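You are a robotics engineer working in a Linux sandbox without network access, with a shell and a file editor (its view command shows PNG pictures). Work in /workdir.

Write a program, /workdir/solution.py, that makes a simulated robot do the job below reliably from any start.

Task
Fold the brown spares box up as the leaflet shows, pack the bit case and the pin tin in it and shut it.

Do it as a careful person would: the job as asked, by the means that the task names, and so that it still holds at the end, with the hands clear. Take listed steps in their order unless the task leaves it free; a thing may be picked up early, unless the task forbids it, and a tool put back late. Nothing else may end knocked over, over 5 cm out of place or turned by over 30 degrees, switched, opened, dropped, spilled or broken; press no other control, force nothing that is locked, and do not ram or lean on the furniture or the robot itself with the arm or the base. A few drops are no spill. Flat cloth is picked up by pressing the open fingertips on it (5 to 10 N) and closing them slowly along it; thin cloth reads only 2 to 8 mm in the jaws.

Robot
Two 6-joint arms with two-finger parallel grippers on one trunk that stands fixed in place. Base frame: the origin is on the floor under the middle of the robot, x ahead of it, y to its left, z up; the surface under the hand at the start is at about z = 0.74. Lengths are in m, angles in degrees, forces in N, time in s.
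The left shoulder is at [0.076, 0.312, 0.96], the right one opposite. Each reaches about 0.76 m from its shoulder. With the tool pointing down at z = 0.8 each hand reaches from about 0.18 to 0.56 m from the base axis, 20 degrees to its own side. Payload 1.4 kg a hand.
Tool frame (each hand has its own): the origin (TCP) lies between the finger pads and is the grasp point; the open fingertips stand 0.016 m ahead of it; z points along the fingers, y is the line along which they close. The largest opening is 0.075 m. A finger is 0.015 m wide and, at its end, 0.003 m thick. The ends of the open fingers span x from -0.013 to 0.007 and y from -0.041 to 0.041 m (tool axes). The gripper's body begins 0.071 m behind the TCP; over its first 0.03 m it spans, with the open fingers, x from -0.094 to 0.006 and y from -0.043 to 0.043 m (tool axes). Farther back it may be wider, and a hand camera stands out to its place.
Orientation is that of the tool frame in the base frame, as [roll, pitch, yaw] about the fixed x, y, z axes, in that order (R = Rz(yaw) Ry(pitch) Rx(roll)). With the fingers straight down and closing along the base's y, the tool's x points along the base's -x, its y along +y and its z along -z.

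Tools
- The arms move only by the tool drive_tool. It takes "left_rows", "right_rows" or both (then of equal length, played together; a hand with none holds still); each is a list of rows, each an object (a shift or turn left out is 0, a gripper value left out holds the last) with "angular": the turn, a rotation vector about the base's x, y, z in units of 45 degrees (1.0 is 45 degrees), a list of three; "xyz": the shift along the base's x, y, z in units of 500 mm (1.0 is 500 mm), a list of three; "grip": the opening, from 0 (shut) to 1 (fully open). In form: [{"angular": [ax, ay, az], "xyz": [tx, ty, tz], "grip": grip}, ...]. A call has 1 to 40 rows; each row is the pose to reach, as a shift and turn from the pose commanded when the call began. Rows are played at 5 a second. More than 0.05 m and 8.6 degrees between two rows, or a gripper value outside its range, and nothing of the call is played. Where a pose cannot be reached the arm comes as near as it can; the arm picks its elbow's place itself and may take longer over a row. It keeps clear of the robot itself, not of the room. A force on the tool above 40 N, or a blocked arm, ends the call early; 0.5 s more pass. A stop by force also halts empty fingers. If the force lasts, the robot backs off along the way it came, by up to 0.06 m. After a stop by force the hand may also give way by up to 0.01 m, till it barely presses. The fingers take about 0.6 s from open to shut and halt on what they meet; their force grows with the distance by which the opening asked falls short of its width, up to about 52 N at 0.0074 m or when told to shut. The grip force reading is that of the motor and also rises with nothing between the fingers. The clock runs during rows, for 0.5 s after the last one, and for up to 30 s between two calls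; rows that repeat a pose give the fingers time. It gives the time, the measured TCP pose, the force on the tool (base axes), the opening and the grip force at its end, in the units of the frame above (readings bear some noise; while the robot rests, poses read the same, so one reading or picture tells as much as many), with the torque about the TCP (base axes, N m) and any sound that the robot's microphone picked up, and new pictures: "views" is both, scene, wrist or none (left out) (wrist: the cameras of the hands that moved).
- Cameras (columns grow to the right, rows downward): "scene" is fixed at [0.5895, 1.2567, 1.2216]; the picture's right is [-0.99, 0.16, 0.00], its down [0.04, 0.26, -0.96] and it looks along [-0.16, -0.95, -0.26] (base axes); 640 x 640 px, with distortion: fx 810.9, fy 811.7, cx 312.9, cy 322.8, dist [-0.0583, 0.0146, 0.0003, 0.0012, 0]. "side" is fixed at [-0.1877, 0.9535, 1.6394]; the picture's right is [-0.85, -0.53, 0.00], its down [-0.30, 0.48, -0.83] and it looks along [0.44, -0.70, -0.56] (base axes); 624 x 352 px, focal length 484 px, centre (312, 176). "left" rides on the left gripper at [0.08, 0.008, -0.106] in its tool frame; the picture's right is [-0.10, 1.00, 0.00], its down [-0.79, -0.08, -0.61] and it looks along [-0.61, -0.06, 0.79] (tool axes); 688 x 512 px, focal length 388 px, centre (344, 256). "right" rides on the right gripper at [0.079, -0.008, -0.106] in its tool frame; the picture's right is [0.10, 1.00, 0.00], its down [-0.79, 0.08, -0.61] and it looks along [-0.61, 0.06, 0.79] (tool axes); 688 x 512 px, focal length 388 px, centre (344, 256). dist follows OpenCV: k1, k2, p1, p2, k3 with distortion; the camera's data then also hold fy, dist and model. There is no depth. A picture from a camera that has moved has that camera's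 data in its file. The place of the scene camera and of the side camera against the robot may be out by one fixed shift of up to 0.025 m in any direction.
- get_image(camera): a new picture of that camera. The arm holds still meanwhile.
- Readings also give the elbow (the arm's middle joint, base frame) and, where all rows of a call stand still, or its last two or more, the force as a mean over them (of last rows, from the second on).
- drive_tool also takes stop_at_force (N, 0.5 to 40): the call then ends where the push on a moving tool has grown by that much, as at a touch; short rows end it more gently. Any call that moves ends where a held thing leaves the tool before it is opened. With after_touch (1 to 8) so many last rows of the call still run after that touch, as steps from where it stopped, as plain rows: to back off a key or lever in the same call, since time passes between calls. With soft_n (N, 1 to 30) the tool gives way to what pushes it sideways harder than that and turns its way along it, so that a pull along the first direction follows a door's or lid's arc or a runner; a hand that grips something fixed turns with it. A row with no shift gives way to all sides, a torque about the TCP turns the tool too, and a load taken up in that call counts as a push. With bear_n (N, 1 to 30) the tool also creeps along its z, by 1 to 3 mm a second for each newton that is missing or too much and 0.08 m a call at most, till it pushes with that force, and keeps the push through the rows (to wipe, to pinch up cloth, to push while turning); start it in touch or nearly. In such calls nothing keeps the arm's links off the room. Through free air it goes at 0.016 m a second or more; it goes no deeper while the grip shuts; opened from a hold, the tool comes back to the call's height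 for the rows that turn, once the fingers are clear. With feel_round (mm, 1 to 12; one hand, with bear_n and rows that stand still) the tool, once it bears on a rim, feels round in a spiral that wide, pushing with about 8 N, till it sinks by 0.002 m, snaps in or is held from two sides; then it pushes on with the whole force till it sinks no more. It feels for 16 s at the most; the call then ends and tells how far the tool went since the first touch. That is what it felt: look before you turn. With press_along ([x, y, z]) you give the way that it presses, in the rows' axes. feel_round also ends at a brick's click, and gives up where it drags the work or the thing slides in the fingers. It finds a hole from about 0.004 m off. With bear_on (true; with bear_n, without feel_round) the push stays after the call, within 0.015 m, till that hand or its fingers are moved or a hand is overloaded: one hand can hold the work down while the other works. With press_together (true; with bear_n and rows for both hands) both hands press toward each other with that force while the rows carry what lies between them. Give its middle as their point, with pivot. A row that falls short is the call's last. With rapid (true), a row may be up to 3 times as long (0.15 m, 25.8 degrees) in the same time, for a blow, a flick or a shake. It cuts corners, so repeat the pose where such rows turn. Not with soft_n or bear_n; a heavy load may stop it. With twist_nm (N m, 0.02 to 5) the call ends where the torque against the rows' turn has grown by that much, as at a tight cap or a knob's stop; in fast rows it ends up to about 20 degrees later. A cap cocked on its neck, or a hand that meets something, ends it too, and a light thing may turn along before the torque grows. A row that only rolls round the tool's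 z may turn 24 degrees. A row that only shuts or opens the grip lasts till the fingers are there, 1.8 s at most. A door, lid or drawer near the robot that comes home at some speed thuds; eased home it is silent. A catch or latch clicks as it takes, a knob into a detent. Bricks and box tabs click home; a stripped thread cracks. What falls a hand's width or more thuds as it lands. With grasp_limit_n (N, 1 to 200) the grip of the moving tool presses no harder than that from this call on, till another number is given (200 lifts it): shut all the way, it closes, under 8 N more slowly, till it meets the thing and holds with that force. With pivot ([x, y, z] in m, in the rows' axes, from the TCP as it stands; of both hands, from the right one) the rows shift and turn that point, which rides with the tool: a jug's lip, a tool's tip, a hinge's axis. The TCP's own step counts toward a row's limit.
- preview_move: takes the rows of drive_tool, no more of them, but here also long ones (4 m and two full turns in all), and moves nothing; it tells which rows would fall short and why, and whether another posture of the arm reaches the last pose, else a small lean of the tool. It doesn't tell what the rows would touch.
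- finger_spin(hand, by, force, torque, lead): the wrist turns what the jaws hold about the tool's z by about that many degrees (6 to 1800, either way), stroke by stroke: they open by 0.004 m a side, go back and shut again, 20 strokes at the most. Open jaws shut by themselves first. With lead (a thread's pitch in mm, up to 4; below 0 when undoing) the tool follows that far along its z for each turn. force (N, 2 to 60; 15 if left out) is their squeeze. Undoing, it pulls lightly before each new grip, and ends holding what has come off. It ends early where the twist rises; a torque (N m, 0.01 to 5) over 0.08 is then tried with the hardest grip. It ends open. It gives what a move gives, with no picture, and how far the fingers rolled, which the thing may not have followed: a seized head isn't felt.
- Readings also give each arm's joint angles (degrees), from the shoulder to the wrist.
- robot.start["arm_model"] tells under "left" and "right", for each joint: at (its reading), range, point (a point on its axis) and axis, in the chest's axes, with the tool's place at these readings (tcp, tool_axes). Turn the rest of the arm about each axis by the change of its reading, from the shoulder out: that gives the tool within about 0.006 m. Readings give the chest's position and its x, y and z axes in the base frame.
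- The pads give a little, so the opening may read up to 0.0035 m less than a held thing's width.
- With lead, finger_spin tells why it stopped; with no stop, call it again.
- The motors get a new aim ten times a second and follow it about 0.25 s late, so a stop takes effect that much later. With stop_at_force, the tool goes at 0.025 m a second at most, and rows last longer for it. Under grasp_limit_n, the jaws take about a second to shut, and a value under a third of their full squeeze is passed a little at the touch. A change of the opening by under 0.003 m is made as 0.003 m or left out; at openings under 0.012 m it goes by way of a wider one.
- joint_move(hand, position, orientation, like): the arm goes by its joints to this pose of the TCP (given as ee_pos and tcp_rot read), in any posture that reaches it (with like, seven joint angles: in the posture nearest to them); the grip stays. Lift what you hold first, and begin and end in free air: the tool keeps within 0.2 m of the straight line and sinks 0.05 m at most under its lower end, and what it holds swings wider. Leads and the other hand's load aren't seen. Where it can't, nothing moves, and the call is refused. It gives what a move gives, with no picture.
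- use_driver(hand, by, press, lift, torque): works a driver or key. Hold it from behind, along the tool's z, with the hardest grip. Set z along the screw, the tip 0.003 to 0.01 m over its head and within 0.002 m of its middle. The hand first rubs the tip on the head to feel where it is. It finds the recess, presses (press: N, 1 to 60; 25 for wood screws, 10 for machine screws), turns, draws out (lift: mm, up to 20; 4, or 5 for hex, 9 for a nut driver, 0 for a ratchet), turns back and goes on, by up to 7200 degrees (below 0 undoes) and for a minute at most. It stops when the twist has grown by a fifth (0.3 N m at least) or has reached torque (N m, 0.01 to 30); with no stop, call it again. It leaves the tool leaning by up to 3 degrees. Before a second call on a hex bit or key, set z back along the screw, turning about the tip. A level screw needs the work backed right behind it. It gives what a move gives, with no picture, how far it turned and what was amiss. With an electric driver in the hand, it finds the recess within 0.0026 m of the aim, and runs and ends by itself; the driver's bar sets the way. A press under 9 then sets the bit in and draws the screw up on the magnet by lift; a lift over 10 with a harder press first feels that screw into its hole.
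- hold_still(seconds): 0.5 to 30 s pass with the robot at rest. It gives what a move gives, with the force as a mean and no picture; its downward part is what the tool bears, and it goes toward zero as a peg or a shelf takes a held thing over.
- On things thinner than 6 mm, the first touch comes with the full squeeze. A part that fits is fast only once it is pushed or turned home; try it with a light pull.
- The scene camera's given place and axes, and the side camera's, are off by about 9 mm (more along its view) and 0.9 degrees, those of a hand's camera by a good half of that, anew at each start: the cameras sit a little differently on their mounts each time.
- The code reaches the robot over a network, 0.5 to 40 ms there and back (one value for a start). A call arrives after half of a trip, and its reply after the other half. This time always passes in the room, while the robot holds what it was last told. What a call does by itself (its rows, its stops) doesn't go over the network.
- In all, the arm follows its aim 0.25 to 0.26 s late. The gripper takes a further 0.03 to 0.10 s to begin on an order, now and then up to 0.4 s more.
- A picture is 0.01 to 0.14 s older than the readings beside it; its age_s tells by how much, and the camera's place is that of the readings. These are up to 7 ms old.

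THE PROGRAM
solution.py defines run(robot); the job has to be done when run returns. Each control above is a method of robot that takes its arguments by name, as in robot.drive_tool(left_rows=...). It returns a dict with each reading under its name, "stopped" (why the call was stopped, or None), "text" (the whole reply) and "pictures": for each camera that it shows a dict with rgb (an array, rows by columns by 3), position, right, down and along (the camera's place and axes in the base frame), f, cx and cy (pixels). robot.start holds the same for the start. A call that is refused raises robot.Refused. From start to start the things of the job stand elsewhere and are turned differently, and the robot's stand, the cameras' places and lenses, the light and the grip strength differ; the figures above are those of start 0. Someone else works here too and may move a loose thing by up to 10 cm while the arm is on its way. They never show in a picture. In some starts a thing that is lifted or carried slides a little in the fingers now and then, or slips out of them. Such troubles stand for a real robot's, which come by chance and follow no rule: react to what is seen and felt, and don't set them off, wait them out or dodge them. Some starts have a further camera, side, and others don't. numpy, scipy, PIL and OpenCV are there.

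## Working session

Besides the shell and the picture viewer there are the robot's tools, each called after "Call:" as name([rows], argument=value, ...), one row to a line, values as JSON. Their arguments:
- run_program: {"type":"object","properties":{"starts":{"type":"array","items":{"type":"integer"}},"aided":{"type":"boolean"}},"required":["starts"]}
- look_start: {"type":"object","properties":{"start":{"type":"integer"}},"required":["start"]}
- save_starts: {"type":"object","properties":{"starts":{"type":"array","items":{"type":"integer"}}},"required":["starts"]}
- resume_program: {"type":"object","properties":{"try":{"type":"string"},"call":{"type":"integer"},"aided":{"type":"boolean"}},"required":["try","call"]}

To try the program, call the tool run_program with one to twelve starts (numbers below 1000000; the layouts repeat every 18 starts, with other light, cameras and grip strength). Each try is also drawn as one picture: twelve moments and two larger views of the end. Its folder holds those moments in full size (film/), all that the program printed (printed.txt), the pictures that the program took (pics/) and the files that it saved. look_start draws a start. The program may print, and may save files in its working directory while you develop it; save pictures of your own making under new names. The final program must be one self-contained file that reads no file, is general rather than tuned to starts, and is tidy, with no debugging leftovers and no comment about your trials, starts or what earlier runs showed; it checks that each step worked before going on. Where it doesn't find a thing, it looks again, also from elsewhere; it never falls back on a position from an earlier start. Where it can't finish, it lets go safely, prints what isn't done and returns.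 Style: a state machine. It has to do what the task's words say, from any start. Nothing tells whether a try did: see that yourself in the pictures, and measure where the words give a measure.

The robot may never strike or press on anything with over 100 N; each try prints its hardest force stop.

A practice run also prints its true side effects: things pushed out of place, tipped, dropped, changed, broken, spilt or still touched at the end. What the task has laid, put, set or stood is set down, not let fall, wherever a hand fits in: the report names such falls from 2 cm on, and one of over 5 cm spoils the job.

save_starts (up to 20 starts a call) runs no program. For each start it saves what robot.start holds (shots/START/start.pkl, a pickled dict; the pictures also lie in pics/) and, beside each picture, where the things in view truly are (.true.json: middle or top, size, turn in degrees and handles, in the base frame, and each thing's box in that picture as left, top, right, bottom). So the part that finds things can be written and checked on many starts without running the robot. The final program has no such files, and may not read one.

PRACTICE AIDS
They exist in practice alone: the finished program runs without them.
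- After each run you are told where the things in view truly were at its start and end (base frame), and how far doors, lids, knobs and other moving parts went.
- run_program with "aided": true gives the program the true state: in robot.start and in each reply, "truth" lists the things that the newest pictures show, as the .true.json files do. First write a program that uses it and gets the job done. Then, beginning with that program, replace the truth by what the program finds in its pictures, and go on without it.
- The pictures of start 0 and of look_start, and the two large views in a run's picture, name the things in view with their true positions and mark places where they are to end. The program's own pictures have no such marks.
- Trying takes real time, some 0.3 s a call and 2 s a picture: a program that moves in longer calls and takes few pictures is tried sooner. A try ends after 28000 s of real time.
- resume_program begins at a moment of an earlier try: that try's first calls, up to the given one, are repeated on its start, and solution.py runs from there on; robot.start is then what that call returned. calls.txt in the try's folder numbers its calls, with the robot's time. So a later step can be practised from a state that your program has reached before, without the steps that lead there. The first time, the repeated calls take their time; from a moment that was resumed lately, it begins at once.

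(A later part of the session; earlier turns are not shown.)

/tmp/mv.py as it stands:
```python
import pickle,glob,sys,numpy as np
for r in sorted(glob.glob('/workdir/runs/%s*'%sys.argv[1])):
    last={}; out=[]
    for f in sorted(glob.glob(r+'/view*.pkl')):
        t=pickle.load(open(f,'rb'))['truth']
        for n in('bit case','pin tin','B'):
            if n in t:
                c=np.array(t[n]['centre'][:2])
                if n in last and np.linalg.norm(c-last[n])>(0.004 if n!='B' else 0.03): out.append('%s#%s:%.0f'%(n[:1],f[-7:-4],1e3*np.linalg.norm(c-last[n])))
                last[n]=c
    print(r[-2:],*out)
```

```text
truly, at the end (base frame, m): brown spares box middle [0.346, 0.103, 0.741], turned -84.0 degrees; brown spares box inside top [0.348, 0.103, 0.743], turned -84.0 degrees; pin tin middle [0.342, 0.141, 0.752], turned 5.0 degrees; brown spares box left side middle [0.337, 0.194, 0.763], turned to 89.6 degrees (shut 90.0, open 0.0); brown spares box left lid wing middle [0.342, 0.19, 0.766], turned to 91.0 degrees (shut 90.0, open 0.0); brown spares box left front ear middle [0.281, 0.161, 0.763], turned to 89.6 degrees (shut 90.0, open 0.0); brown spares box wall top middle [0.288, 0.097, 0.785], turned to 77.9 degrees (shut 90.0, open 0.0); brown spares box left back ear middle [0.397, 0.176, 0.763], turned to 89.3 degrees (shut 90.0, open 0.0); brown spares box lid middle [0.353, 0.104, 0.782], turned to 95.1 degrees (shut 90.0, open 0.0); brown spares box inner wall middle [0.292, 0.098, 0.765], turned to 100.9 degrees (shut 90.0, open 0.0); brown spares box front wall middle [0.285, 0.097, 0.763], turned to 89.5 degrees (shut 90.0, open 0.0); brown spares box lid flap middle [0.296, 0.098, 0.763], turned to 84.5 degrees (shut 90.0, open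 0.0); brown spares box back wall middle [0.409, 0.11, 0.763], turned to 87.3 degrees (shut 90.0, open 0.0); brown spares box right lid wing middle [0.36, 0.018, 0.766], turned to 92.2 degrees (shut 90.0, open 0.0); brown spares box right back ear middle [0.411, 0.042, 0.763], turned to 89.7 degrees (shut 90.0, open 0.0); brown spares box right side middle [0.356, 0.012, 0.763], turned to 89.6 degrees (shut 90.0, open 0.0)
truly, parts that move: brown spares box left front ear turns from 90 (shut) to 0 (open) degrees: -0 at the start, -1 to 152.8 on the way, 89.6 at the end; brown spares box right back ear turns from 90 (shut) to 0 (open) degrees: 0 at the start, -3.3 to 160.7 on the way, 89.7 at the end; brown spares box right lid wing turns from 90 (shut) to 0 (open) degrees: 0 at the start, -0.1 to 166.5 on the way, 92.2 at the end; brown spares box left side turns from 90 (shut) to 0 (open) degrees: 0 at the start, -0.1 to 134.7 on the way, 89.6 at the end; brown spares box right side turns from 90 (shut) to 0 (open) degrees: 0 at the start, -0.1 to 136 on the way, 89.6 at the end; brown spares box front wall turns from 90 (shut) to 0 (open) degrees: -0 at the start, -0 to 91.3 on the way, 89.5 at the end; brown spares box left back ear turns from 90 (shut) to 0 (open) degrees: 0 at the start, -1 to 162.3 on the way, 89.3 at the end; brown spares box wall top turns from 90 (shut) to 0 (open) degrees: -0 at the start, -0 to 87.8 on the way, 77.9 at the end
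calls 385 real 1201 troubles 0 The box is folded, packed and shut.

start 75: the program ran to its end; ended at 757 s after 364 calls; force stops 0; side effects: none; picture: runs/103_start75/film.png
truly, at the start (base frame, m): brown spares box middle [0.297, 0.082, 0.741], turned -94.0 degrees; bit case middle [0.298, -0.153, 0.749], turned -121.0 degrees; brown spares box inside top [0.299, 0.082, 0.743], turned -94.0 degrees; pin tin middle [0.485, 0.367, 0.749], turned 105.0 degrees; brown spares box right side middle [0.289, -0.031, 0.741], turned to 0.0 degrees (shut 90.0, open 0.0); brown spares box right front ear middle [0.204, -0.025, 0.741], turned to -0.0 degrees (shut 90.0, open 0.0); brown spares box right back ear middle [0.371, -0.037, 0.741], turned to 0.0 degrees (shut 90.0, open 0.0); brown spares box front wall middle [0.214, 0.088, 0.741], turned to -0.0 degrees (shut 90.0, open 0.0); brown spares box left side middle [0.305, 0.195, 0.741], turned to 0.0 degrees (shut 90.0, open 0.0); brown spares box wall top middle [0.189, 0.09, 0.741], turned to -0.0 degrees (shut 90.0, open 0.0); brown spares box left front ear middle [0.22, 0.201, 0.741], turned to -0.0 degrees (shut 90.0, open 0.0); brown spares box back wall middle [0.38, 0.076, 0.741], turned to -0.0 degrees (shut 90.0, open 0.0); brown spares box inner wall middle [0.165, 0.092, 0.741], turned to 0.0 degrees (shut 90.0, open 0.0); brown spares box left back ear middle [0.388, 0.189, 0.741], turned to 0.0 degrees (shut 90.0, open 0.0); brown spares box right lid wing middle [0.453, -0.032, 0.741], turned to 0.0 degrees (shut 90.0, open 0.0); brown spares box lid middle [0.458, 0.07, 0.741], turned to -0.0 degrees (shut 90.0, open 0.0)
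truly, at the end (base frame, m): brown spares box middle [0.328, 0.103, 0.741], turned -82.0 degrees; bit case middle [0.338, 0.068, 0.752], turned -172.0 degrees; brown spares box inside top [0.33, 0.103, 0.743], turned -82.0 degrees; pin tin middle [0.325, 0.138, 0.752], turned 8.0 degrees; brown spares box left side middle [0.315, 0.193, 0.763], turned to 89.5 degrees (shut 90.0, open 0.0); brown spares box left lid wing middle [0.321, 0.189, 0.767], turned to 93.3 degrees (shut 90.0, open 0.0); brown spares box left front ear middle [0.261, 0.158, 0.763], turned to 89.5 degrees (shut 90.0, open 0.0); brown spares box left back ear middle [0.377, 0.177, 0.763], turned to 89.3 degrees (shut 90.0, open 0.0); brown spares box wall top middle [0.27, 0.094, 0.785], turned to 78.9 degrees (shut 90.0, open 0.0); brown spares box lid middle [0.335, 0.104, 0.783], turned to 94.4 degrees (shut 90.0, open 0.0); brown spares box inner wall middle [0.274, 0.095, 0.765], turned to 100.0 degrees (shut 90.0, open 0.0); brown spares box lid flap middle [0.278, 0.096, 0.764], turned to 85.2 degrees (shut 90.0, open 0.0); brown spares box front wall middle [0.267, 0.094, 0.763], turned to 89.4 degrees (shut 90.0, open 0.0); box leaflet middle [0.53, -0.413, 0.873], turned -95.0 degrees; brown spares box back wall middle [0.39, 0.111, 0.763], turned to 87.2 degrees (shut 90.0, open 0.0); brown spares box right front ear middle [0.279, 0.03, 0.763], turned to 89.5 degrees (shut 90.0, open 0.0)
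truly, parts that move: brown spares box right side turns from 90 (shut) to 0 (open) degrees: 0 at the start, 0 to 135.4 on the way, 89.5 at the end; brown spares box right front ear turns from 90 (shut) to 0 (open) degrees: -0 at the start, -2.2 to 152.5 on the way, 89.5 at the end; brown spares box right back ear turns from 90 (shut) to 0 (open) degrees: 0 at the start, -2.2 to 162 on the way, 89.3 at the end; brown spares box front wall turns from 90 (shut) to 0 (open) degrees: -0 at the start, -0 to 92.1 on the way, 89.4 at the end; brown spares box left side turns from 90 (shut) to 0 (open) degrees: 0 at the start, -0.1 to 134.7 on the way, 89.5 at the end; brown spares box wall top turns from 90 (shut) to 0 (open) degrees: -0 at the start, -0 to 87.7 on the way, 78.9 at the end; brown spares box left front ear turns from 90 (shut) to 0 (open) degrees: -0 at the start, -1.1 to 152.3 on the way, 89.5 at the end; brown spares box back wall turns from 90 (shut) to 0 (open) degrees: -0 at the start, -0.7 to 90.4 on the way, 87.2 at the end
calls 364 real 1112 troubles 1 The box is folded, packed and shut.

start 77: the program ran to its end; ended at 763 s after 367 calls; force stops 0; side effects: none; picture: runs/103_start77/film.png
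truly, at the start (base frame, m): brown spares box middle [0.348, -0.004, 0.741], turned -66.0 degrees; bit case middle [0.534, -0.186, 0.749], turned 158.0 degrees; brown spares box inside top [0.35, -0.003, 0.743], turned -66.0 degrees; pin tin middle [0.512, 0.21, 0.749], turned -118.0 degrees; box leaflet middle [0.539, -0.505, 0.873], turned -90.0 degrees; brown spares box left back ear middle [0.377, 0.133, 0.741], turned to 0.0 degrees (shut 90.0, open 0.0); brown spares box right front ear middle [0.317, -0.142, 0.741], turned to -0.0 degrees (shut 90.0, open 0.0); brown spares box left lid wing middle [0.455, 0.157, 0.741], turned to 0.0 degrees (shut 90.0, open 0.0); brown spares box left side middle [0.302, 0.099, 0.741], turned to 0.0 degrees (shut 90.0, open 0.0)
truly, at the end (base frame, m): brown spares box middle [0.336, 0.102, 0.741], turned -82.0 degrees; bit case middle [0.338, 0.065, 0.752], turned -169.0 degrees; pin tin middle [0.33, 0.139, 0.752], turned -173.0 degrees; brown spares box left side middle [0.323, 0.193, 0.763], turned to 89.6 degrees (shut 90.0, open 0.0); brown spares box left lid wing middle [0.328, 0.188, 0.765], turned to 93.7 degrees (shut 90.0, open 0.0); brown spares box left front ear middle [0.269, 0.158, 0.763], turned to 89.5 degrees (shut 90.0, open 0.0); brown spares box left back ear middle [0.384, 0.177, 0.763], turned to 89.4 degrees (shut 90.0, open 0.0); brown spares box wall top middle [0.278, 0.094, 0.785], turned to 79.3 degrees (shut 90.0, open 0.0); brown spares box lid middle [0.342, 0.103, 0.781], turned to 94.5 degrees (shut 90.0, open 0.0); brown spares box inner wall middle [0.282, 0.095, 0.765], turned to 99.5 degrees (shut 90.0, open 0.0); brown spares box front wall middle [0.275, 0.094, 0.763],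 turned to 89.4 degrees (shut 90.0, open 0.0); brown spares box lid flap middle [0.286, 0.095, 0.761], turned to 85.4 degrees (shut 90.0, open 0.0); brown spares box back wall middle [0.397, 0.111, 0.763], turned to 88.7 degrees (shut 90.0, open 0.0); brown spares box right front ear middle [0.287, 0.03, 0.763], turned to 89.5 degrees (shut 90.0, open 0.0); box leaflet middle [0.539, -0.505, 0.873], turned -90.0 degrees; brown spares box right back ear middle [0.402, 0.044, 0.763], turned to 91.8 degrees (shut 90.0, open 0.0)
truly, parts that move: brown spares box left back ear turns from 90 (shut) to 0 (open) degrees: 0 at the start, -0.2 to 162.5 on the way, 89.4 at the end; brown spares box right front ear turns from 90 (shut) to 0 (open) degrees: -0 at the start, -3.1 to 155.1 on the way, 89.5 at the end; brown spares box left lid wing turns from 90 (shut) to 0 (open) degrees: 0 at the start, -0.6 to 168.6 on the way, 93.7 at the end; brown spares box left side turns from 90 (shut) to 0 (open) degrees: 0 at the start, -0.1 to 134.2 on the way, 89.6 at the end; brown spares box right side turns from 90 (shut) to 0 (open) degrees: 0 at the start, -0.1 to 135.9 on the way, 89.7 at the end; brown spares box left front ear turns from 90 (shut) to 0 (open) degrees: -0 at the start, -0.2 to 151.4 on the way, 89.5 at the end; brown spares box inner wall turns from 90 (shut) to 0 (open) degrees: 0 at the start, 0 to 110.9 on the way, 99.5 at the end; brown spares box wall top turns from 90 (shut) to 0 (open) degrees: -0 at the start, -0 to 86.2 on the way, 79.3 at the end
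calls 367 real 1115 troubles 0 The box is folded, packed and shut.

start 83: the program ran to its end; ended at 890 s after 446 calls; force stops 0; side effects: none; picture: runs/103_start83/film.png
truly, at the start (base frame, m): brown spares box middle [0.457, 0.059, 0.741], turned 163.0 degrees; bit case middle [0.609, -0.18, 0.749], turned 4.0 degrees; brown spares box inside top [0.456, 0.057, 0.743], turned 163.0 degrees; pin tin middle [0.635, 0.152, 0.749], turned 112.0 degrees; brown spares box right front ear middle [0.375, 0.174, 0.741], turned to -0.0 degrees (shut 90.0, open 0.0); brown spares box right side middle [0.349, 0.092, 0.741], turned to 0.0 degrees (shut 90.0, open 0.0); brown spares box front wall middle [0.482, 0.138, 0.741], turned to -0.0 degrees (shut 90.0, open 0.0); brown spares box wall top middle [0.489, 0.162, 0.741], turned to -0.0 degrees (shut 90.0, open 0.0); brown spares box inner wall middle [0.496, 0.185, 0.741], turned to 0.0 degrees (shut 90.0, open 0.0); brown spares box right back ear middle [0.325, 0.013, 0.741], turned to 0.0 degrees (shut 90.0, open 0.0); brown spares box back wall middle [0.432, -0.021, 0.741], turned to -0.0 degrees (shut 90.0, open 0.0); box leaflet middle [0.626, -0.468, 0.873], turned -93.0 degrees; brown spares box right lid wing middle [0.31, -0.067, 0.741], turned to 0.0 degrees (shut 90.0, open 0.0); brown spares box left front ear middle [0.59, 0.106, 0.741], turned to -0.0 degrees (shut 90.0, open 0.0); brown spares box left side middle [0.565, 0.025, 0.741], turned to 0.0 degrees (shut 90.0, open 0.0); brown spares box lid middle [0.409, -0.095, 0.741], turned to -0.0 degrees (shut 90.0, open 0.0)
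truly, at the end (base frame, m): brown spares box middle [0.328, 0.11, 0.741], turned -84.0 degrees; pin tin middle [0.322, 0.145, 0.752], turned 6.0 degrees; brown spares box left side middle [0.318, 0.201, 0.763], turned to 89.5 degrees (shut 90.0, open 0.0); brown spares box left lid wing middle [0.323, 0.196, 0.767], turned to 92.2 degrees (shut 90.0, open 0.0); brown spares box left front ear middle [0.263, 0.167, 0.763], turned to 89.6 degrees (shut 90.0, open 0.0); brown spares box wall top middle [0.27, 0.103, 0.785], turned to 77.7 degrees (shut 90.0, open 0.0); brown spares box left back ear middle [0.378, 0.183, 0.763], turned to 89.8 degrees (shut 90.0, open 0.0); brown spares box lid middle [0.335, 0.11, 0.783], turned to 94.5 degrees (shut 90.0, open 0.0); brown spares box inner wall middle [0.274, 0.103, 0.765], turned to 101.1 degrees (shut 90.0, open 0.0); brown spares box front wall middle [0.267, 0.103, 0.763], turned to 89.5 degrees (shut 90.0, open 0.0); brown spares box lid flap middle [0.278, 0.104, 0.764], turned to 85.1 degrees (shut 90.0, open 0.0); brown spares box back wall middle [0.39, 0.117, 0.763], turned to 87.2 degrees (shut 90.0, open 0.0); brown spares box right front ear middle [0.277, 0.039, 0.763], turned to 89.6 degrees (shut 90.0, open 0.0); brown spares box right lid wing middle [0.343, 0.024, 0.767], turned to 91.4 degrees (shut 90.0, open 0.0); brown spares box right back ear middle [0.393, 0.049, 0.763], turned to 89.9 degrees (shut 90.0, open 0.0); brown spares box right side middle [0.338, 0.018, 0.763], turned to 89.5 degrees (shut 90.0, open 0.0)
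truly, parts that move: brown spares box right front ear turns from 90 (shut) to 0 (open) degrees: -0 at the start, -4.1 to 158.5 on the way, 89.6 at the end; brown spares box right side turns from 90 (shut) to 0 (open) degrees: 0 at the start, -0.1 to 136.4 on the way, 89.5 at the end; brown spares box front wall turns from 90 (shut) to 0 (open) degrees: -0 at the start, -0.1 to 91.3 on the way, 89.5 at the end; brown spares box wall top turns from 90 (shut) to 0 (open) degrees: -0 at the start, -0.2 to 86.5 on the way, 77.7 at the end; brown spares box inner wall turns from 90 (shut) to 0 (open) degrees: 0 at the start, 0 to 109.8 on the way, 101.1 at the end; brown spares box right back ear turns from 90 (shut) to 0 (open) degrees: 0 at the start, -4.1 to 164.3 on the way, 89.9 at the end; brown spares box back wall turns from 90 (shut) to 0 (open) degrees: -0 at the start, -0.5 to 90.6 on the way, 87.2 at the end; brown spares box right lid wing turns from 90 (shut) to 0 (open) degrees: 0 at the start, 0 to 166.1 on the way, 91.4 at the end
calls 446 real 1296 troubles 2 The box is folded, packed and shut.

start 84: the program ran to its end; ended at 781 s after 373 calls; force stops 0; side effects: none; picture: runs/103_start84/film.png
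truly, at the start (base frame, m): brown spares box middle [0.295, 0.058, 0.741], turned -96.0 degrees; bit case middle [0.466, -0.145, 0.749], turned 157.0 degrees; brown spares box inside top [0.297, 0.058, 0.743], turned -96.0 degrees; pin tin middle [0.35, 0.321, 0.749], turned 86.0 degrees; box leaflet middle [0.426, -0.421, 0.873], turned -83.0 degrees; brown spares box left side middle [0.307, 0.17, 0.741], turned to 0.0 degrees (shut 90.0, open 0.0); brown spares box left front ear middle [0.222, 0.179, 0.741], turned to -0.0 degrees (shut 90.0, open 0.0); brown spares box left back ear middle [0.389, 0.162, 0.741], turned to 0.0 degrees (shut 90.0, open 0.0); brown spares box left lid wing middle [0.469, 0.143, 0.741], turned to 0.0 degrees (shut 90.0, open 0.0); brown spares box front wall middle [0.212, 0.066, 0.741], turned to -0.0 degrees (shut 90.0, open 0.0); brown spares box back wall middle [0.378, 0.049, 0.741], turned to -0.0 degrees (shut 90.0, open 0.0); brown spares box wall top middle [0.188, 0.069, 0.741], turned to -0.0 degrees (shut 90.0, open 0.0); brown spares box inner wall middle [0.163, 0.072, 0.741], turned to 0.0 degrees (shut 90.0, open 0.0); brown spares box lid middle [0.456, 0.041, 0.741], turned to -0.0 degrees (shut 90.0, open 0.0); brown spares box right side middle [0.284, -0.055, 0.741], turned to 0.0 degrees (shut 90.0, open 0.0); brown spares box lid flap middle [0.529, 0.034, 0.741], turned to 0.0 degrees (shut 90.0, open 0.0)
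truly, at the end (base frame, m): brown spares box middle [0.34, 0.106, 0.741], turned -84.0 degrees; bit case middle [0.348, 0.071, 0.752], turned -173.0 degrees; brown spares box inside top [0.342, 0.106, 0.743], turned -84.0 degrees; pin tin middle [0.337, 0.144, 0.752], turned 5.0 degrees; box leaflet middle [0.429, -0.427, 0.873], turned -84.0 degrees; brown spares box left side middle [0.33, 0.197, 0.763], turned to 89.1 degrees (shut 90.0, open 0.0); brown spares box left lid wing middle [0.335, 0.192, 0.768], turned to 93.6 degrees (shut 90.0, open 0.0); brown spares box left front ear middle [0.275, 0.164, 0.763], turned to 89.5 degrees (shut 90.0, open 0.0); brown spares box wall top middle [0.282, 0.1, 0.785], turned to 77.5 degrees (shut 90.0, open 0.0); brown spares box left back ear middle [0.391, 0.179, 0.763], turned to 89.9 degrees (shut 90.0, open 0.0); brown spares box lid middle [0.347, 0.107, 0.784], turned to 93.1 degrees (shut 90.0, open 0.0); brown spares box lid flap middle [0.29, 0.101, 0.766], turned to 86.5 degrees (shut 90.0, open 0.0); brown spares box inner wall middle [0.286, 0.1, 0.765], turned to 101.3 degrees (shut 90.0, open 0.0); brown spares box front wall middle [0.279, 0.099, 0.763], turned to 89.5 degrees (shut 90.0, open 0.0); brown spares box back wall middle [0.402, 0.113, 0.763], turned to 87.4 degrees (shut 90.0, open 0.0); brown spares box right front ear middle [0.289, 0.035, 0.763], turned to 89.5 degrees (shut 90.0, open 0.0)
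truly, parts that move: brown spares box left side turns from 90 (shut) to 0 (open) degrees: 0 at the start, -0.1 to 135.6 on the way, 89.1 at the end; brown spares box left front ear turns from 90 (shut) to 0 (open) degrees: -0 at the start, -2.5 to 151.2 on the way, 89.5 at the end; brown spares box left back ear turns from 90 (shut) to 0 (open) degrees: 0 at the start, -2.4 to 163 on the way, 89.9 at the end; brown spares box left lid wing turns from 90 (shut) to 0 (open) degrees: 0 at the start, -1.1 to 167.7 on the way, 93.6 at the end; brown spares box front wall turns from 90 (shut) to 0 (open) degrees: -0 at the start, -0 to 91.4 on the way, 89.5 at the end; brown spares box back wall turns from 90 (shut) to 0 (open) degrees: -0 at the start, -0.7 to 90.6 on the way, 87.4 at the end; brown spares box wall top turns from 90 (shut) to 0 (open) degrees: -0 at the start, -0 to 86.4 on the way, 77.5 at the end; brown spares box inner wall turns from 90 (shut) to 0 (open) degrees: 0 at the start, 0 to 109.4 on the way, 101.3 at the end
calls 373 real 1178 troubles 0 The box is folded, packed and shut.

start 87: the program ran to its end; ended at 848 s after 420 calls; force stops 0; side effects: none; picture: runs/103_start87/film.png
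truly, at the start (base frame, m): brown spares box middle [0.307, 0.058, 0.741], turned -107.0 degrees; bit case middle [0.552, -0.122, 0.749], turned -91.0 degrees; brown spares box inside top [0.308, 0.058, 0.743], turned -107.0 degrees; pin tin middle [0.388, 0.241, 0.749], turned 177.0 degrees; brown spares box left side middle [0.339, 0.167, 0.741], turned to 0.0 degrees (shut 90.0, open 0.0); box leaflet middle [0.431, -0.417, 0.873], turned -104.0 degrees; brown spares box left back ear middle [0.418, 0.143, 0.741], turned to 0.0 degrees (shut 90.0, open 0.0); brown spares box left front ear middle [0.257, 0.191, 0.741], turned to -0.0 degrees (shut 90.0, open 0.0); brown spares box back wall middle [0.387, 0.034, 0.741], turned to -0.0 degrees (shut 90.0, open 0.0); brown spares box left lid wing middle [0.493, 0.11, 0.741], turned to 0.0 degrees (shut 90.0, open 0.0); brown spares box front wall middle [0.227, 0.082, 0.741], turned to -0.0 degrees (shut 90.0, open 0.0); brown spares box wall top middle [0.203, 0.089, 0.741], turned to -0.0 degrees (shut 90.0, open 0.0); brown spares box inner wall middle [0.18, 0.096, 0.741], turned to 0.0 degrees (shut 90.0, open 0.0); brown spares box lid middle [0.461, 0.012, 0.741], turned to -0.0 degrees (shut 90.0, open 0.0); brown spares box right side middle [0.274, -0.05, 0.741], turned to 0.0 degrees (shut 90.0, open 0.0); brown spares box right back ear middle [0.353, -0.074, 0.741], turned to 0.0 degrees (shut 90.0, open 0.0)
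truly, at the end (base frame, m): brown spares box middle [0.348, 0.102, 0.741], turned -83.0 degrees; bit case middle [0.351, 0.071, 0.752], turned 7.0 degrees; brown spares box inside top [0.35, 0.102, 0.743], turned -83.0 degrees; pin tin middle [0.344, 0.14, 0.752], turned -172.0 degrees; box leaflet middle [0.431, -0.417, 0.873], turned -104.0 degrees; brown spares box left side middle [0.337, 0.193, 0.763], turned to 89.6 degrees (shut 90.0, open 0.0); brown spares box left lid wing middle [0.342, 0.188, 0.767], turned to 92.2 degrees (shut 90.0, open 0.0); brown spares box left front ear middle [0.282, 0.159, 0.763], turned to 89.6 degrees (shut 90.0, open 0.0); brown spares box wall top middle [0.29, 0.095, 0.785], turned to 76.6 degrees (shut 90.0, open 0.0); brown spares box left back ear middle [0.398, 0.176, 0.763], turned to 89.3 degrees (shut 90.0, open 0.0); brown spares box lid middle [0.355, 0.103, 0.783], turned to 94.1 degrees (shut 90.0, open 0.0); brown spares box inner wall middle [0.294, 0.096, 0.765], turned to 102.2 degrees (shut 90.0, open 0.0); brown spares box lid flap middle [0.298, 0.096, 0.765], turned to 85.5 degrees (shut 90.0, open 0.0); brown spares box front wall middle [0.287, 0.095, 0.763], turned to 89.5 degrees (shut 90.0, open 0.0); brown spares box back wall middle [0.41, 0.11, 0.763], turned to 87.1 degrees (shut 90.0, open 0.0); brown spares box right lid wing middle [0.363, 0.017, 0.767], turned to 92.4 degrees (shut 90.0, open 0.0)
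truly, parts that move: brown spares box left side turns from 90 (shut) to 0 (open) degrees: 0 at the start, -0.1 to 134.7 on the way, 89.6 at the end; brown spares box left back ear turns from 90 (shut) to 0 (open) degrees: 0 at the start, -1 to 162.6 on the way, 89.3 at the end; brown spares box left front ear turns from 90 (shut) to 0 (open) degrees: -0 at the start, -1 to 152.9 on the way, 89.6 at the end; brown spares box back wall turns from 90 (shut) to 0 (open) degrees: -0 at the start, -0.5 to 90 on the way, 87.1 at the end; brown spares box left lid wing turns from 90 (shut) to 0 (open) degrees: 0 at the start, -0.5 to 165.1 on the way, 92.2 at the end; brown spares box front wall turns from 90 (shut) to 0 (open) degrees: -0 at the start, -0 to 91.1 on the way, 89.5 at the end; brown spares box wall top turns from 90 (shut) to 0 (open) degrees: -0 at the start, -0 to 82 on the way, 76.6 at the end; brown spares box inner wall turns from 90 (shut) to 0 (open) degrees: 0 at the start, 0 to 109.5 on the way, 102.2 at the end
calls 420 real 1209 troubles 2 The box is folded, packed and shut.

start 91: the program ran to its end; ended at 760 s after 369 calls; force stops 0; side effects: none; picture: runs/103_start91/film.png
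truly, at the start (base frame, m): brown spares box middle [0.407, -0.049, 0.741], turned -94.0 degrees; bit case middle [0.448, -0.266, 0.749], turned -175.0 degrees; brown spares box inside top [0.409, -0.049, 0.743], turned -94.0 degrees; pin tin middle [0.47, 0.129, 0.749], turned 23.0 degrees; box leaflet middle [0.533, -0.546, 0.873], turned -94.0 degrees; brown spares box right front ear middle [0.315, -0.157, 0.741], turned to -0.0 degrees (shut 90.0, open 0.0); brown spares box right side middle [0.4, -0.162, 0.741], turned to 0.0 degrees (shut 90.0, open 0.0)
truly, at the end (base frame, m): brown spares box middle [0.325, 0.104, 0.741], turned -84.0 degrees; bit case middle [0.331, 0.071, 0.752], turned -174.0 degrees; brown spares box inside top [0.327, 0.104, 0.743], turned -84.0 degrees; pin tin middle [0.322, 0.143, 0.752], turned 5.0 degrees; brown spares box left side middle [0.316, 0.195, 0.763], turned to 89.3 degrees (shut 90.0, open 0.0); brown spares box left lid wing middle [0.321, 0.19, 0.768], turned to 93.0 degrees (shut 90.0, open 0.0); brown spares box left front ear middle [0.26, 0.162, 0.763], turned to 89.5 degrees (shut 90.0, open 0.0); brown spares box wall top middle [0.267, 0.098, 0.785], turned to 77.4 degrees (shut 90.0, open 0.0); brown spares box left back ear middle [0.376, 0.177, 0.763], turned to 89.6 degrees (shut 90.0, open 0.0); brown spares box lid middle [0.332, 0.105, 0.783], turned to 93.9 degrees (shut 90.0, open 0.0); brown spares box inner wall middle [0.271, 0.098, 0.765], turned to 101.5 degrees (shut 90.0, open 0.0); brown spares box lid flap middle [0.275, 0.099, 0.765], turned to 85.7 degrees (shut 90.0, open 0.0); brown spares box front wall middle [0.264, 0.097, 0.763], turned to 89.5 degrees (shut 90.0, open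 0.0); brown spares box back wall middle [0.388, 0.111, 0.763], turned to 87.2 degrees (shut 90.0, open 0.0); brown spares box right front ear middle [0.274, 0.033, 0.763], turned to 89.5 degrees (shut 90.0, open 0.0); brown spares box right lid wing middle [0.339, 0.019, 0.768], turned to 93.5 degrees (shut 90.0, open 0.0)
truly, parts that move: brown spares box right front ear turns from 90 (shut) to 0 (open) degrees: -0 at the start, -5.4 to 153.2 on the way, 89.5 at the end; brown spares box right side turns from 90 (shut) to 0 (open) degrees: 0 at the start, -0.1 to 137 on the way, 89.3 at the end; brown spares box left front ear turns from 90 (shut) to 0 (open) degrees: -0 at the start, -1.1 to 151.9 on the way, 89.5 at the end; brown spares box right back ear turns from 90 (shut) to 0 (open) degrees: 0 at the start, -5.4 to 161.9 on the way, 89.6 at the end; brown spares box inner wall turns from 90 (shut) to 0 (open) degrees: 0 at the start, 0 to 110 on the way, 101.5 at the end; brown spares box wall top turns from 90 (shut) to 0 (open) degrees: -0 at the start, -0 to 86.9 on the way, 77.4 at the end; brown spares box front wall turns from 90 (shut) to 0 (open) degrees: -0 at the start, -0 to 91.1 on the way, 89.5 at the end; brown spares box left side turns from 90 (shut) to 0 (open) degrees: 0 at the start, -0.2 to 134.8 on the way, 89.3 at the end
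calls 369 real 1158 troubles 0 The box is folded, packed and shut.

start 92: the program ran to its end; ended at 755 s after 364 calls; force stops 0; side effects: none; picture: runs/103_start92/film.png
truly, at the start (base frame, m): brown spares box middle [0.296, -0.055, 0.741], turned -71.0 degrees; bit case middle [0.367, -0.245, 0.749], turned 76.0 degrees; brown spares box inside top [0.298, -0.054, 0.743], turned -71.0 degrees; pin tin middle [0.408, 0.18, 0.749], turned 64.0 degrees; brown spares box left back ear middle [0.337, 0.079, 0.741], turned to 0.0 degrees (shut 90.0, open 0.0); brown spares box right side middle [0.333, -0.162, 0.741], turned to 0.0 degrees (shut 90.0, open 0.0); brown spares box right back ear middle [0.411, -0.134, 0.741], turned to 0.0 degrees (shut 90.0, open 0.0); brown spares box left side middle [0.259, 0.052, 0.741], turned to 0.0 degrees (shut 90.0, open 0.0); brown spares box left lid wing middle [0.418, 0.096, 0.741], turned to 0.0 degrees (shut 90.0, open 0.0); brown spares box right front ear middle [0.252, -0.189, 0.741], turned to -0.0 degrees (shut 90.0, open 0.0); brown spares box back wall middle [0.375, -0.028, 0.741], turned to -0.0 degrees (shut 90.0, open 0.0); brown spares box right lid wing middle [0.484, -0.098, 0.741], turned to 0.0 degrees (shut 90.0, open 0.0); brown spares box left front ear middle [0.179, 0.024, 0.741], turned to -0.0 degrees (shut 90.0, open 0.0); brown spares box lid middle [0.449, -0.002, 0.741], turned to -0.0 degrees (shut 90.0, open 0.0); brown spares box front wall middle [0.217, -0.082, 0.741], turned to -0.0 degrees (shut 90.0, open 0.0); brown spares box wall top middle [0.194, -0.09, 0.741], turned to -0.0 degrees (shut 90.0, open 0.0)
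truly, at the end (base frame, m): brown spares box middle [0.334, 0.1, 0.741], turned -81.0 degrees; bit case middle [0.336, 0.065, 0.752], turned 9.0 degrees; brown spares box inside top [0.336, 0.1, 0.743], turned -81.0 degrees; pin tin middle [0.331, 0.135, 0.752], turned 6.0 degrees; brown spares box left side middle [0.321, 0.19, 0.763], turned to 90.6 degrees (shut 90.0, open 0.0); brown spares box left lid wing middle [0.326, 0.186, 0.766], turned to 90.5 degrees (shut 90.0, open 0.0); brown spares box left front ear middle [0.267, 0.154, 0.763], turned to 89.6 degrees (shut 90.0, open 0.0); brown spares box left back ear middle [0.382, 0.175, 0.763], turned to 89.4 degrees (shut 90.0, open 0.0); brown spares box wall top middle [0.276, 0.091, 0.785], turned to 79.5 degrees (shut 90.0, open 0.0); brown spares box lid middle [0.341, 0.101, 0.782], turned to 94.9 degrees (shut 90.0, open 0.0); brown spares box inner wall middle [0.28, 0.092, 0.765], turned to 99.4 degrees (shut 90.0, open 0.0); brown spares box front wall middle [0.273, 0.09, 0.763], turned to 89.4 degrees (shut 90.0, open 0.0); brown spares box lid flap middle [0.285, 0.092, 0.763], turned to 84.6 degrees (shut 90.0, open 0.0); brown spares box back wall middle [0.396, 0.109, 0.763], turned to 87.2 degrees (shut 90.0, open 0.0); brown spares box right front ear middle [0.286, 0.027, 0.763], turned to 89.5 degrees (shut 90.0, open 0.0); brown spares box right back ear middle [0.402, 0.042, 0.763], turned to 89.7 degrees (shut 90.0, open 0.0)
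truly, parts that move: brown spares box left back ear turns from 90 (shut) to 0 (open) degrees: 0 at the start, -1.9 to 160.8 on the way, 89.4 at the end; brown spares box right side turns from 90 (shut) to 0 (open) degrees: 0 at the start, 0 to 135.8 on the way, 89.5 at the end; brown spares box right back ear turns from 90 (shut) to 0 (open) degrees: 0 at the start, -2.8 to 161.7 on the way, 89.7 at the end; brown spares box left side turns from 90 (shut) to 0 (open) degrees: 0 at the start, 0 to 135.3 on the way, 90.6 at the end; brown spares box left lid wing turns from 90 (shut) to 0 (open) degrees: 0 at the start, -0.5 to 162.9 on the way, 90.5 at the end; brown spares box right front ear turns from 90 (shut) to 0 (open) degrees: -0 at the start, -2.8 to 149.6 on the way, 89.5 at the end; brown spares box back wall turns from 90 (shut) to 0 (open) degrees: -0 at the start, -0.7 to 89.4 on the way, 87.2 at the end; brown spares box right lid wing turns from 90 (shut) to 0 (open) degrees: 0 at the start, -1.5 to 163.4 on the way, 90 at the end
calls 364 real 1092 troubles 1 The box is folded, packed and shut.

start 94: the program ran to its end; ended at 772 s after 380 calls; force stops 0; side effects: none; picture: runs/103_start94/film.png
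truly, at the start (base frame, m): brown spares box middle [0.465, -0.073, 0.741], turned -85.0 degrees; bit case middle [0.621, -0.22, 0.749], turned -168.0 degrees; brown spares box inside top [0.466, -0.073, 0.743], turned -85.0 degrees; pin tin middle [0.529, 0.251, 0.749], turned -38.0 degrees; box leaflet middle [0.626, -0.512, 0.873], turned -91.0 degrees; brown spares box right front ear middle [0.39, -0.194, 0.741], turned to -0.0 degrees (shut 90.0, open 0.0)
truly, at the end (base frame, m): brown spares box middle [0.337, 0.105, 0.741], turned -83.0 degrees; bit case middle [0.344, 0.07, 0.752], turned -172.0 degrees; pin tin middle [0.334, 0.144, 0.752], turned 7.0 degrees; brown spares box left lid wing middle [0.331, 0.191, 0.769], turned to 92.8 degrees (shut 90.0, open 0.0); brown spares box left side middle [0.326, 0.196, 0.763], turned to 89.2 degrees (shut 90.0, open 0.0); brown spares box wall top middle [0.279, 0.098, 0.785], turned to 77.1 degrees (shut 90.0, open 0.0); brown spares box lid middle [0.344, 0.106, 0.784], turned to 93.1 degrees (shut 90.0, open 0.0); brown spares box lid flap middle [0.287, 0.099, 0.767], turned to 86.4 degrees (shut 90.0, open 0.0); brown spares box inner wall middle [0.282, 0.099, 0.765], turned to 101.7 degrees (shut 90.0, open 0.0); brown spares box front wall middle [0.275, 0.098, 0.763], turned to 89.5 degrees (shut 90.0, open 0.0); brown spares box back wall middle [0.399, 0.113, 0.763], turned to 87.1 degrees (shut 90.0, open 0.0); brown spares box right front ear middle [0.286, 0.034, 0.763], turned to 89.5 degrees (shut 90.0, open 0.0); brown spares box right lid wing middle [0.351, 0.02, 0.769], turned to 93.1 degrees (shut 90.0, open 0.0); brown spares box right back ear middle [0.403, 0.045, 0.763], turned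 to 89.6 degrees (shut 90.0, open 0.0); brown spares box right side middle [0.348, 0.014, 0.763], turned to 89.1 degrees (shut 90.0, open 0.0)
truly, parts that move: brown spares box right front ear turns from 90 (shut) to 0 (open) degrees: -0 at the start, -2.4 to 152.7 on the way, 89.5 at the end; brown spares box inner wall turns from 90 (shut) to 0 (open) degrees: 0 at the start, 0 to 111.4 on the way, 101.7 at the end; brown spares box wall top turns from 90 (shut) to 0 (open) degrees: -0 at the start, -0 to 81.4 on the way, 77.1 at the end; brown spares box right side turns from 90 (shut) to 0 (open) degrees: 0 at the start, -0.1 to 135.6 on the way, 89.1 at the end; brown spares box front wall turns from 90 (shut) to 0 (open) degrees: -0 at the start, -0 to 92 on the way, 89.5 at the end; brown spares box left front ear turns from 90 (shut) to 0 (open) degrees: -0 at the start, -2.4 to 152 on the way, 89.5 at the end; brown spares box right back ear turns from 90 (shut) to 0 (open) degrees: 0 at the start, -2.4 to 163.2 on the way, 89.6 at the end; brown spares box left side turns from 90 (shut) to 0 (open) degrees: 0 at the start, -0.3 to 135.5 on the way, 89.2 at the end
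calls 380 real 1128 troubles 0 The box is folded, packed and shut.

start 98: the program ran to its end; ended at 773 s after 377 calls; force stops 0; side effects: none; picture: runs/103_start98/film.png
truly, at the start (base frame, m): brown spares box middle [0.364, -0.104, 0.741], turned -73.0 degrees; bit case middle [0.421, -0.27, 0.749], turned -177.0 degrees; brown spares box inside top [0.366, -0.104, 0.743], turned -73.0 degrees; pin tin middle [0.326, 0.193, 0.749], turned 176.0 degrees; brown spares box right front ear middle [0.317, -0.237, 0.741], turned to -0.0 degrees (shut 90.0, open 0.0); brown spares box right side middle [0.398, -0.212, 0.741], turned to 0.0 degrees (shut 90.0, open 0.0); brown spares box left front ear middle [0.249, -0.022, 0.741], turned to -0.0 degrees (shut 90.0, open 0.0); brown spares box left side middle [0.33, 0.004, 0.741], turned to 0.0 degrees (shut 90.0, open 0.0); brown spares box front wall middle [0.285, -0.129, 0.741], turned to -0.0 degrees (shut 90.0, open 0.0); brown spares box wall top middle [0.261, -0.137, 0.741], turned to -0.0 degrees (shut 90.0, open 0.0); brown spares box inner wall middle [0.238, -0.144, 0.741], turned to 0.0 degrees (shut 90.0, open 0.0); brown spares box right back ear middle [0.477, -0.187, 0.741], turned to 0.0 degrees (shut 90.0, open 0.0); brown spares box left back ear middle [0.409, 0.028, 0.741], turned to 0.0 degrees (shut 90.0, open 0.0); brown spares box back wall middle [0.444, -0.079, 0.741], turned to -0.0 degrees (shut 90.0, open 0.0); brown spares box right lid wing middle [0.551, -0.153, 0.741], turned to 0.0 degrees (shut 90.0, open 0.0); brown spares box left lid wing middle [0.49, 0.043, 0.741], turned to 0.0 degrees (shut 90.0, open 0.0)
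truly, at the end (base frame, m): brown spares box middle [0.329, 0.102, 0.741], turned -85.0 degrees; bit case middle [0.331, 0.065, 0.752], turned -175.0 degrees; brown spares box inside top [0.33, 0.102, 0.743], turned -85.0 degrees; pin tin middle [0.325, 0.141, 0.752], turned -176.0 degrees; brown spares box left side middle [0.321, 0.193, 0.763], turned to 91.3 degrees (shut 90.0, open 0.0); brown spares box left lid wing middle [0.326, 0.188, 0.767], turned to 94.1 degrees (shut 90.0, open 0.0); brown spares box left front ear middle [0.265, 0.161, 0.762], turned to 89.6 degrees (shut 90.0, open 0.0); brown spares box wall top middle [0.27, 0.097, 0.785], turned to 77.3 degrees (shut 90.0, open 0.0); brown spares box left back ear middle [0.381, 0.173, 0.762], turned to 89.4 degrees (shut 90.0, open 0.0); brown spares box lid middle [0.336, 0.102, 0.783], turned to 94.6 degrees (shut 90.0, open 0.0); brown spares box inner wall middle [0.274, 0.097, 0.765], turned to 101.5 degrees (shut 90.0, open 0.0); brown spares box front wall middle [0.267, 0.097, 0.763], turned to 89.5 degrees (shut 90.0, open 0.0); brown spares box lid flap middle [0.279, 0.098, 0.764], turned to 85.0 degrees (shut 90.0, open 0.0); brown spares box back wall middle [0.391, 0.107, 0.763], turned to 87.2 degrees (shut 90.0, open 0.0); brown spares box right front ear middle [0.276, 0.033, 0.763], turned to 89.6 degrees (shut 90.0, open 0.0); brown spares box right lid wing middle [0.341, 0.016, 0.767], turned to 90.8 degrees (shut 90.0, open 0.0)
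truly, parts that move: brown spares box right front ear turns from 90 (shut) to 0 (open) degrees: -0 at the start, -2.9 to 152.1 on the way, 89.6 at the end; brown spares box right side turns from 90 (shut) to 0 (open) degrees: 0 at the start, 0 to 135.8 on the way, 89.5 at the end; brown spares box left front ear turns from 90 (shut) to 0 (open) degrees: -0 at the start, -1.2 to 151.9 on the way, 89.6 at the end; brown spares box left side turns from 90 (shut) to 0 (open) degrees: 0 at the start, -0.1 to 134.8 on the way, 91.3 at the end; brown spares box front wall turns from 90 (shut) to 0 (open) degrees: -0 at the start, -0 to 90.9 on the way, 89.5 at the end; brown spares box wall top turns from 90 (shut) to 0 (open) degrees: -0 at the start, -0 to 86.6 on the way, 77.3 at the end; brown spares box inner wall turns from 90 (shut) to 0 (open) degrees: 0 at the start, 0 to 111 on the way, 101.5 at the end; brown spares box right back ear turns from 90 (shut) to 0 (open) degrees: 0 at the start, -2.9 to 163.4 on the way, 89.3 at the end
calls 377 real 1127 troubles 0 The box is folded, packed and shut.
```

```bash
cd /workdir; cat > dev/tr.sh <<'E'
# troubles and repeats of a batch
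cd /workdir; for r in runs/$1*; do echo -n "${r##*t} "; grep -E '^[a-zA-Z]|trouble' $r/log.txt | grep -v -E '^(cal|off)' | sed -E 's/ the / /g; s/ over until.*//' | cut -c1-70 | awk '/trouble/{print "[" p " ->" $0 "]"; next} {if($0==p && $0!~/^(put|move|pack)/) print "[again " $0 "]"; p=$0}' | tr '\n' ' ' | sed -E 's/ +trouble://g'; echo; done
E
sh dev/tr.sh 103; sed -n '/fold the right ears/,$p' runs/103_start74/log.txt | grep -E 'saw|^[a-z]|refine' | cut -c1-150 | head -20; python3 /tmp/mv.py 103
```

```text
72 
73 [find blank -> pictures of blank disagree] [again find blank] 
74 [again fold right ears in] [again fold right ears in] [again fold right ears in] 
75 [pack pin tin -> pin tin is not in jaws] 
77 
83 [find blank -> pictures of blank disagree] [again find blank] 
84 
87 [again lift left side] [pack pin tin -> stopped in row 9 (left hand): force on tool changed by as m] 
91 
92 [move pin tin out of way -> pin tin is not in jaws] 
94 
98 
fold the right ears in
   refine 484 1.0
  #168 t=337 saw [386.8  89.6] 0.3 box[0 -1 -1] rs=85/79 rfe=87/85 rbe=32/38 
fold the right ears in
   refine 487 0.99
  #184 t=374 saw [386.5  89.2] 0.0 box[1 -2 -0] rs=86/79 rfe=86/85 rbe=32/38 
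fold the right ears in
   refine 476 1.0
  #200 t=412 saw [380.7  86.2] -4.0 box[1 -2 -0] rs=83/79 rfe=86/85 rbe=31/32 
fold the right ears in
   refine 479 1.0
  #216 t=449 saw [380.   85.6] -4.4 box[0 -1 0] rs=84/79 rfe=85/85 rbe=32/39 
72 p#063:287 B#077:83 B#230:59 b#330:334 b#343:173 b#347:9 p#360:250 p#364:7 b#383:4
73 p#112:292 B#126:133 B#269:62 b#370:355 b#374:9 p#387:250 p#391:8 b#410:6 p#410:5
74 p#063:213 B#077:153
75 B#064:84 p#075:140 B#211:52 b#309:221 b#313:9 p#328:76 p#339:300 p#343:10 p#362:5
77 p#063:245 B#077:89 B#227:58 b#325:322 b#329:8 p#342:254 p#346:6
83 B#110:82 p#146:383 B#306:56 b#404:372 b#408:9 p#421:253 p#425:9 b#444:4 p#444:4
84 B#064:103 p#084:73 B#220:55 b#318:116 b#331:175 b#335:8 p#348:254 p#352:8
87 b#064:33 p#077:150 B#091:98 B#248:58 b#346:279 b#350:12 b#363:73 p#363:249 B#363:75 p#373:253 b#384:75 B#384:76 p#395:254 p#399:9 b#418:4 p#418:4
91 p#063:292 B#077:125 B#223:58 b#314:88 b#317:9 b#327:389 b#331:9 p#344:250 p#348:7 b#367:6 p#367:5
92 p#065:25 p#076:190 B#090:158 B#224:58 b#322:310 b#326:8 p#339:254 p#343:6 b#362:5 p#362:7
94 b#064:198 p#077:225 B#091:163 B#240:56 b#338:366 b#342:9 p#355:249 p#359:6 b#378:4
98 b#064:52 p#077:290 B#091:168 B#237:55 b#335:386 b#339:9 p#352:324 p#356:9 b#375:9 p#375:7
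```

```bash
cd /workdir; sed -n '/fold the right ears/,$p' runs/103_start74/log.txt | grep -v refine | cut -c1-150 | head -26; echo; sed -n '/fold the right ears/,/saw/p' runs/101_start74/log.txt | grep -v refine | cut -c1-150 | head -8; grep -h -E '^cal' runs/103_start{73,83}/log.txt | cut -c1-200; grep -h '^cal' runs/10[13]*/log.txt | awk '{printf "%s/%s ",$5,$6}'
```

```text
fold the right ears in
  #154 l [-1.8 50.4  4.7] F[ 0  1 23] w0.0/43  box[1 -0 0]
  #156 r [ 66.6 -57.6  23. ] F[-4 -3  0] w47.6/0 rbe=38 rs=71 box[0 -0 -1]
  #157 r [ 28.5 -69.3  16.9] F[ 2  2 -2] w56.8/0  box[0 -0 -1]
  #158 rs=86 box[0 -0 -1]
  #159 rs=79 box[0 -0 -1]
  #161 r [-29.9 -74.2  22.6] F[-1  1  1] w0.0/44 rfe=151 rs=71 box[0 -0 -1]
  #162 rfe=85 box[0 -1 -1]
  #163 r [  2.2 -94.1  33.9] F[-1 -4  1] w0.0/45 rs=92 box[0 -0 -1]
  #164 rs=79 box[0 -0 -1]
  #168 t=337 saw [386.8  89.6] 0.3 box[0 -1 -1] rs=85/79 rfe=87/85 rbe=32/38 
== #168 t=337 real=447 bc [ 364.2 -240.4] err[ 1.1 -0.2] 1 pt [344.7 390.2] err[-2.   3.2] 0
fold the right ears in
  #173 l [-4.7 50.2  4.6] F[ 0  1 22] w0.0/41  box[0 -1 -1]
  #175 r [ 70.8 -56.7  22.9] F[-1 -2  0] w48.0/0 rbe=57 rs=66 box[0 -2 -1]
  #176 r [ 28.8 -70.3  16.1] F[ 0  0 -2] w56.8/0 rbe=38 rs=69 box[0 -2 -1]
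  #177 rs=89 box[0 -2 -1]
  #178 rs=79 box[0 -2 -1]
  #179 r [ -0.5 -95.1  32.3] F[ 0 -4  1] w0.0/41 rs=92 box[0 -2 -1]
  #180 rs=79 box[0 -2 -1]
  #184 t=374 saw [386.5  89.2] 0.0 box[1 -2 -0] rs=86/79 rfe=86/85 rbe=32/38 
== #184 t=374 real=492 bc [ 364.2 -240.4] err[ 1.1 -0.2] 1 pt [344.7 390.2] err[-2.   3.2] 0
fold the right ears in
  #189 l [-3.3 50.9  5. ] F[-1  2 23] w0.0/43  box[1 -2 -0]
  #191 r [ 70.9 -53.6  22. ] F[-2 -2  0] w48.4/0 rbe=69 rs=64 box[1 -2 -0]
  #192 r [ 53.3 -64.   20.3] F[ 4 -1  0] w56.4/0 rbe=39 box[-5 -5 -4]

fold the right ears in
  #154 l [-1.2 49.8  5.1] F[-1  1 24] w0.0/43  box[1 -1 0]
  #156 r [ 67.7 -51.9  25. ] F[7 3 0] w47.6/0 rbe=92 box[-0 -0 -1]
  #157 r [ 32.  -67.3  16.3] F[-2 -1  0] w58.4/0 rbe=140 rs=76 box[-0 -0 -1]
  #158 rbe=159 rs=88 box[-0 -0 -1]
  #159 rbe=90 rs=77 box[-0 -0 -1]
  #161 r [-30.2 -73.3  22.6] F[-1  0  0] w0.0/44 rfe=150 rs=72 box[-0 -0 -1]
  #162 rfe=85 box[-0 -0 -1]
cal rms 3.42 mean 1.55 18 [-3.1  1.7  6.1] [ 0.1 -0.4 -0.2 -3.1  0.5 -0.7] [-3.4 -0.8  1.2] [ 2.   1.7 -2.4] [-0.2  0.  -0.2 -1.2  1.   1.5] [3.  0.9 5.5]
cal rms 1.03 mean 0.75 17 [-2.5  1.1  7. ] [ 0.4 -0.3 -0.3 -3.1  0.5 -0.4] [-3.8  1.1  2.3] [ 1.8  3.  -4.4] [ 0.1 -0.  -0.8 -0.5  1.1  1.8] [ 3.4 -1.   0.9]
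cal rms 18.30 mean 4.62 18 [ 0.5 -2.5 -2.4] [-0.1 -0.2  0.1 -3.1 -1.4  1.3] [-1.3 -0.6  2.6] [ 4.   6.2 -3.4] [-0.2  0.1 -0.1 -1.3  2.1 -0.2] [0.9 0.7 4.7]
cal rms 1.71 mean 0.92 16 [ 0.6 -2.6 -1.9] [ 0.  -0.6  0.1 -3.1 -1.5  1.2] [-1.9 -0.8  3.2] [ 3.3  5.6 -4.3] [-0.2 -0.2  0.3 -1.3  2.1 -0.1] [1.6 0.9 4.9]
0.96/18 0.74/17 0.92/18 0.70/18 0.77/17 0.79/17 0.76/17 0.71/16 0.67/18 0.82/18 0.74/17 0.62/16 0.72/18 1.55/18 0.75/17 0.74/17 0.87/18 0.78/18 4.62/18 0.92/16 0.66/16 0.62/17 0.88/18 0.76/17 0.90/15 0.81/18 
```

```bash
cd /workdir; for s in left right; do echo $s; for r in runs/10[13]*; do sed -n "/fold the $s ears/,/saw/p" $r/log.txt | grep -E "^  #[0-9]+ ${s:0:1} " | head -1 | sed -E 's/^  #[0-9]+ . //; s/ w[0-9.]+\/[0-9]+//; s/ box.*//; s/ +/ /g; s/\.[0-9]//g' | tr '\n' ';'; done; echo; done
```

```text
left
[61 55 20] F[-1 0 0] lbe=101;[63 56 20] F[0 0 0] lbe=99;[60 56 19] F[0 0 0] lbe=102;[61. 56 21. ] F[2 0 0] lbe=101;[61 56 19] F[0 0 0] lbe=103;[63 56 21] F[ 4 -2 -1] lbe=99;[61. 58 20] F[-2 0 0] lbe=102;[60 56 20] F[-1 1 1] lbe=103;[61 57 20] F[ 1 -1 0] lbe=100 ls=79;[60 57 18] F[ 0 -1 0] lbe=104 ls=79;[61 56 21. ] F[-2 1 0] lbe=100;[63 56 21] F[ 0 -1 0] lbe=98;[61 57 20. ] F[ 1 -1 0] lbe=101;[62. 57 19] F[-3 0 1] lbe=101;[63 56 19] F[0 0 0] lbe=100 ls=80;[61 56 20] F[ 2 -1 -1] lbe=102;[64 56 21] F[ 3 -1 0] lbe=97;[60 55 20] F[-3 0 0] lbe=100;[60 55 19] F[0 0 0] lbe=102 ls=80;[62 56 19] F[1 0 0] lbe=101 ls=79;[62 56 21] F[ 4 -1 0] lbe=102 ls=79;[62 57 22] F[-1 1 1] lbe=99;[62 56 20] F[ 3 0 -1] lbe=98;[63 58 20. ] F[0 1 0] lbe=102 ls=79;
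right
[ 61 -55 22] F[-4 -4 0] rbe=101;[ 67 -51 25. ] F[7 3 0] rbe=92;[ 64 -54 24. ] F[-1 -1 0] rbe=98 rs=80;[ 62 -55 22] F[-2 0 0] rbe=102;[ 62 -54 24] F[-2 -1 1] rbe=100;[ 62 -56 23] F[-3 -3 0] rbe=99 rs=77;[ 62 -56 23] F[-3 -2 2] rbe=102 rs=80;[ 64 -55 25] F[ 4 2 -1] rbe=98;[ 62 -55 22] F[-2 -1 1] rbe=97 rs=79;[ 63 -54 23] F[4 3 0] rbe=99;[ 61 -55 23] F[-4 -3 0] rbe=104 rs=82;[ 63 -55. 24] F[-4 -1 0] rbe=96 rs=75;[ 61 -55 23] F[-2 -2 0] rbe=102;[ 62 -55 22] F[-2 -1 1] rbe=101 rs=80;[ 66 -57 23. ] F[-4 -3 0] rbe=38 rs=71;[ 62 -55 23] F[-1 -1 0] rbe=99 rs=76;[ 61 -56 23] F[-2 -1 0] rbe=100;[ 63 -55 24] F[0 0 0] rbe=101;[ 62 -55 23] F[-1 -1 0] rbe=101;[ 63 -54 24] F[ 3 2 -1] rbe=100;[ 63. -56 23] F[-3 -2 -1] rbe=103;[ 63 -53 25] F[-2 -1 1] rbe=100 rs=81;[ 62 -52 25] F[3 3 2] rbe=100 rs=82;[ 62 -53 23] F[-2 -1 1] rbe=102 rs=81;
```

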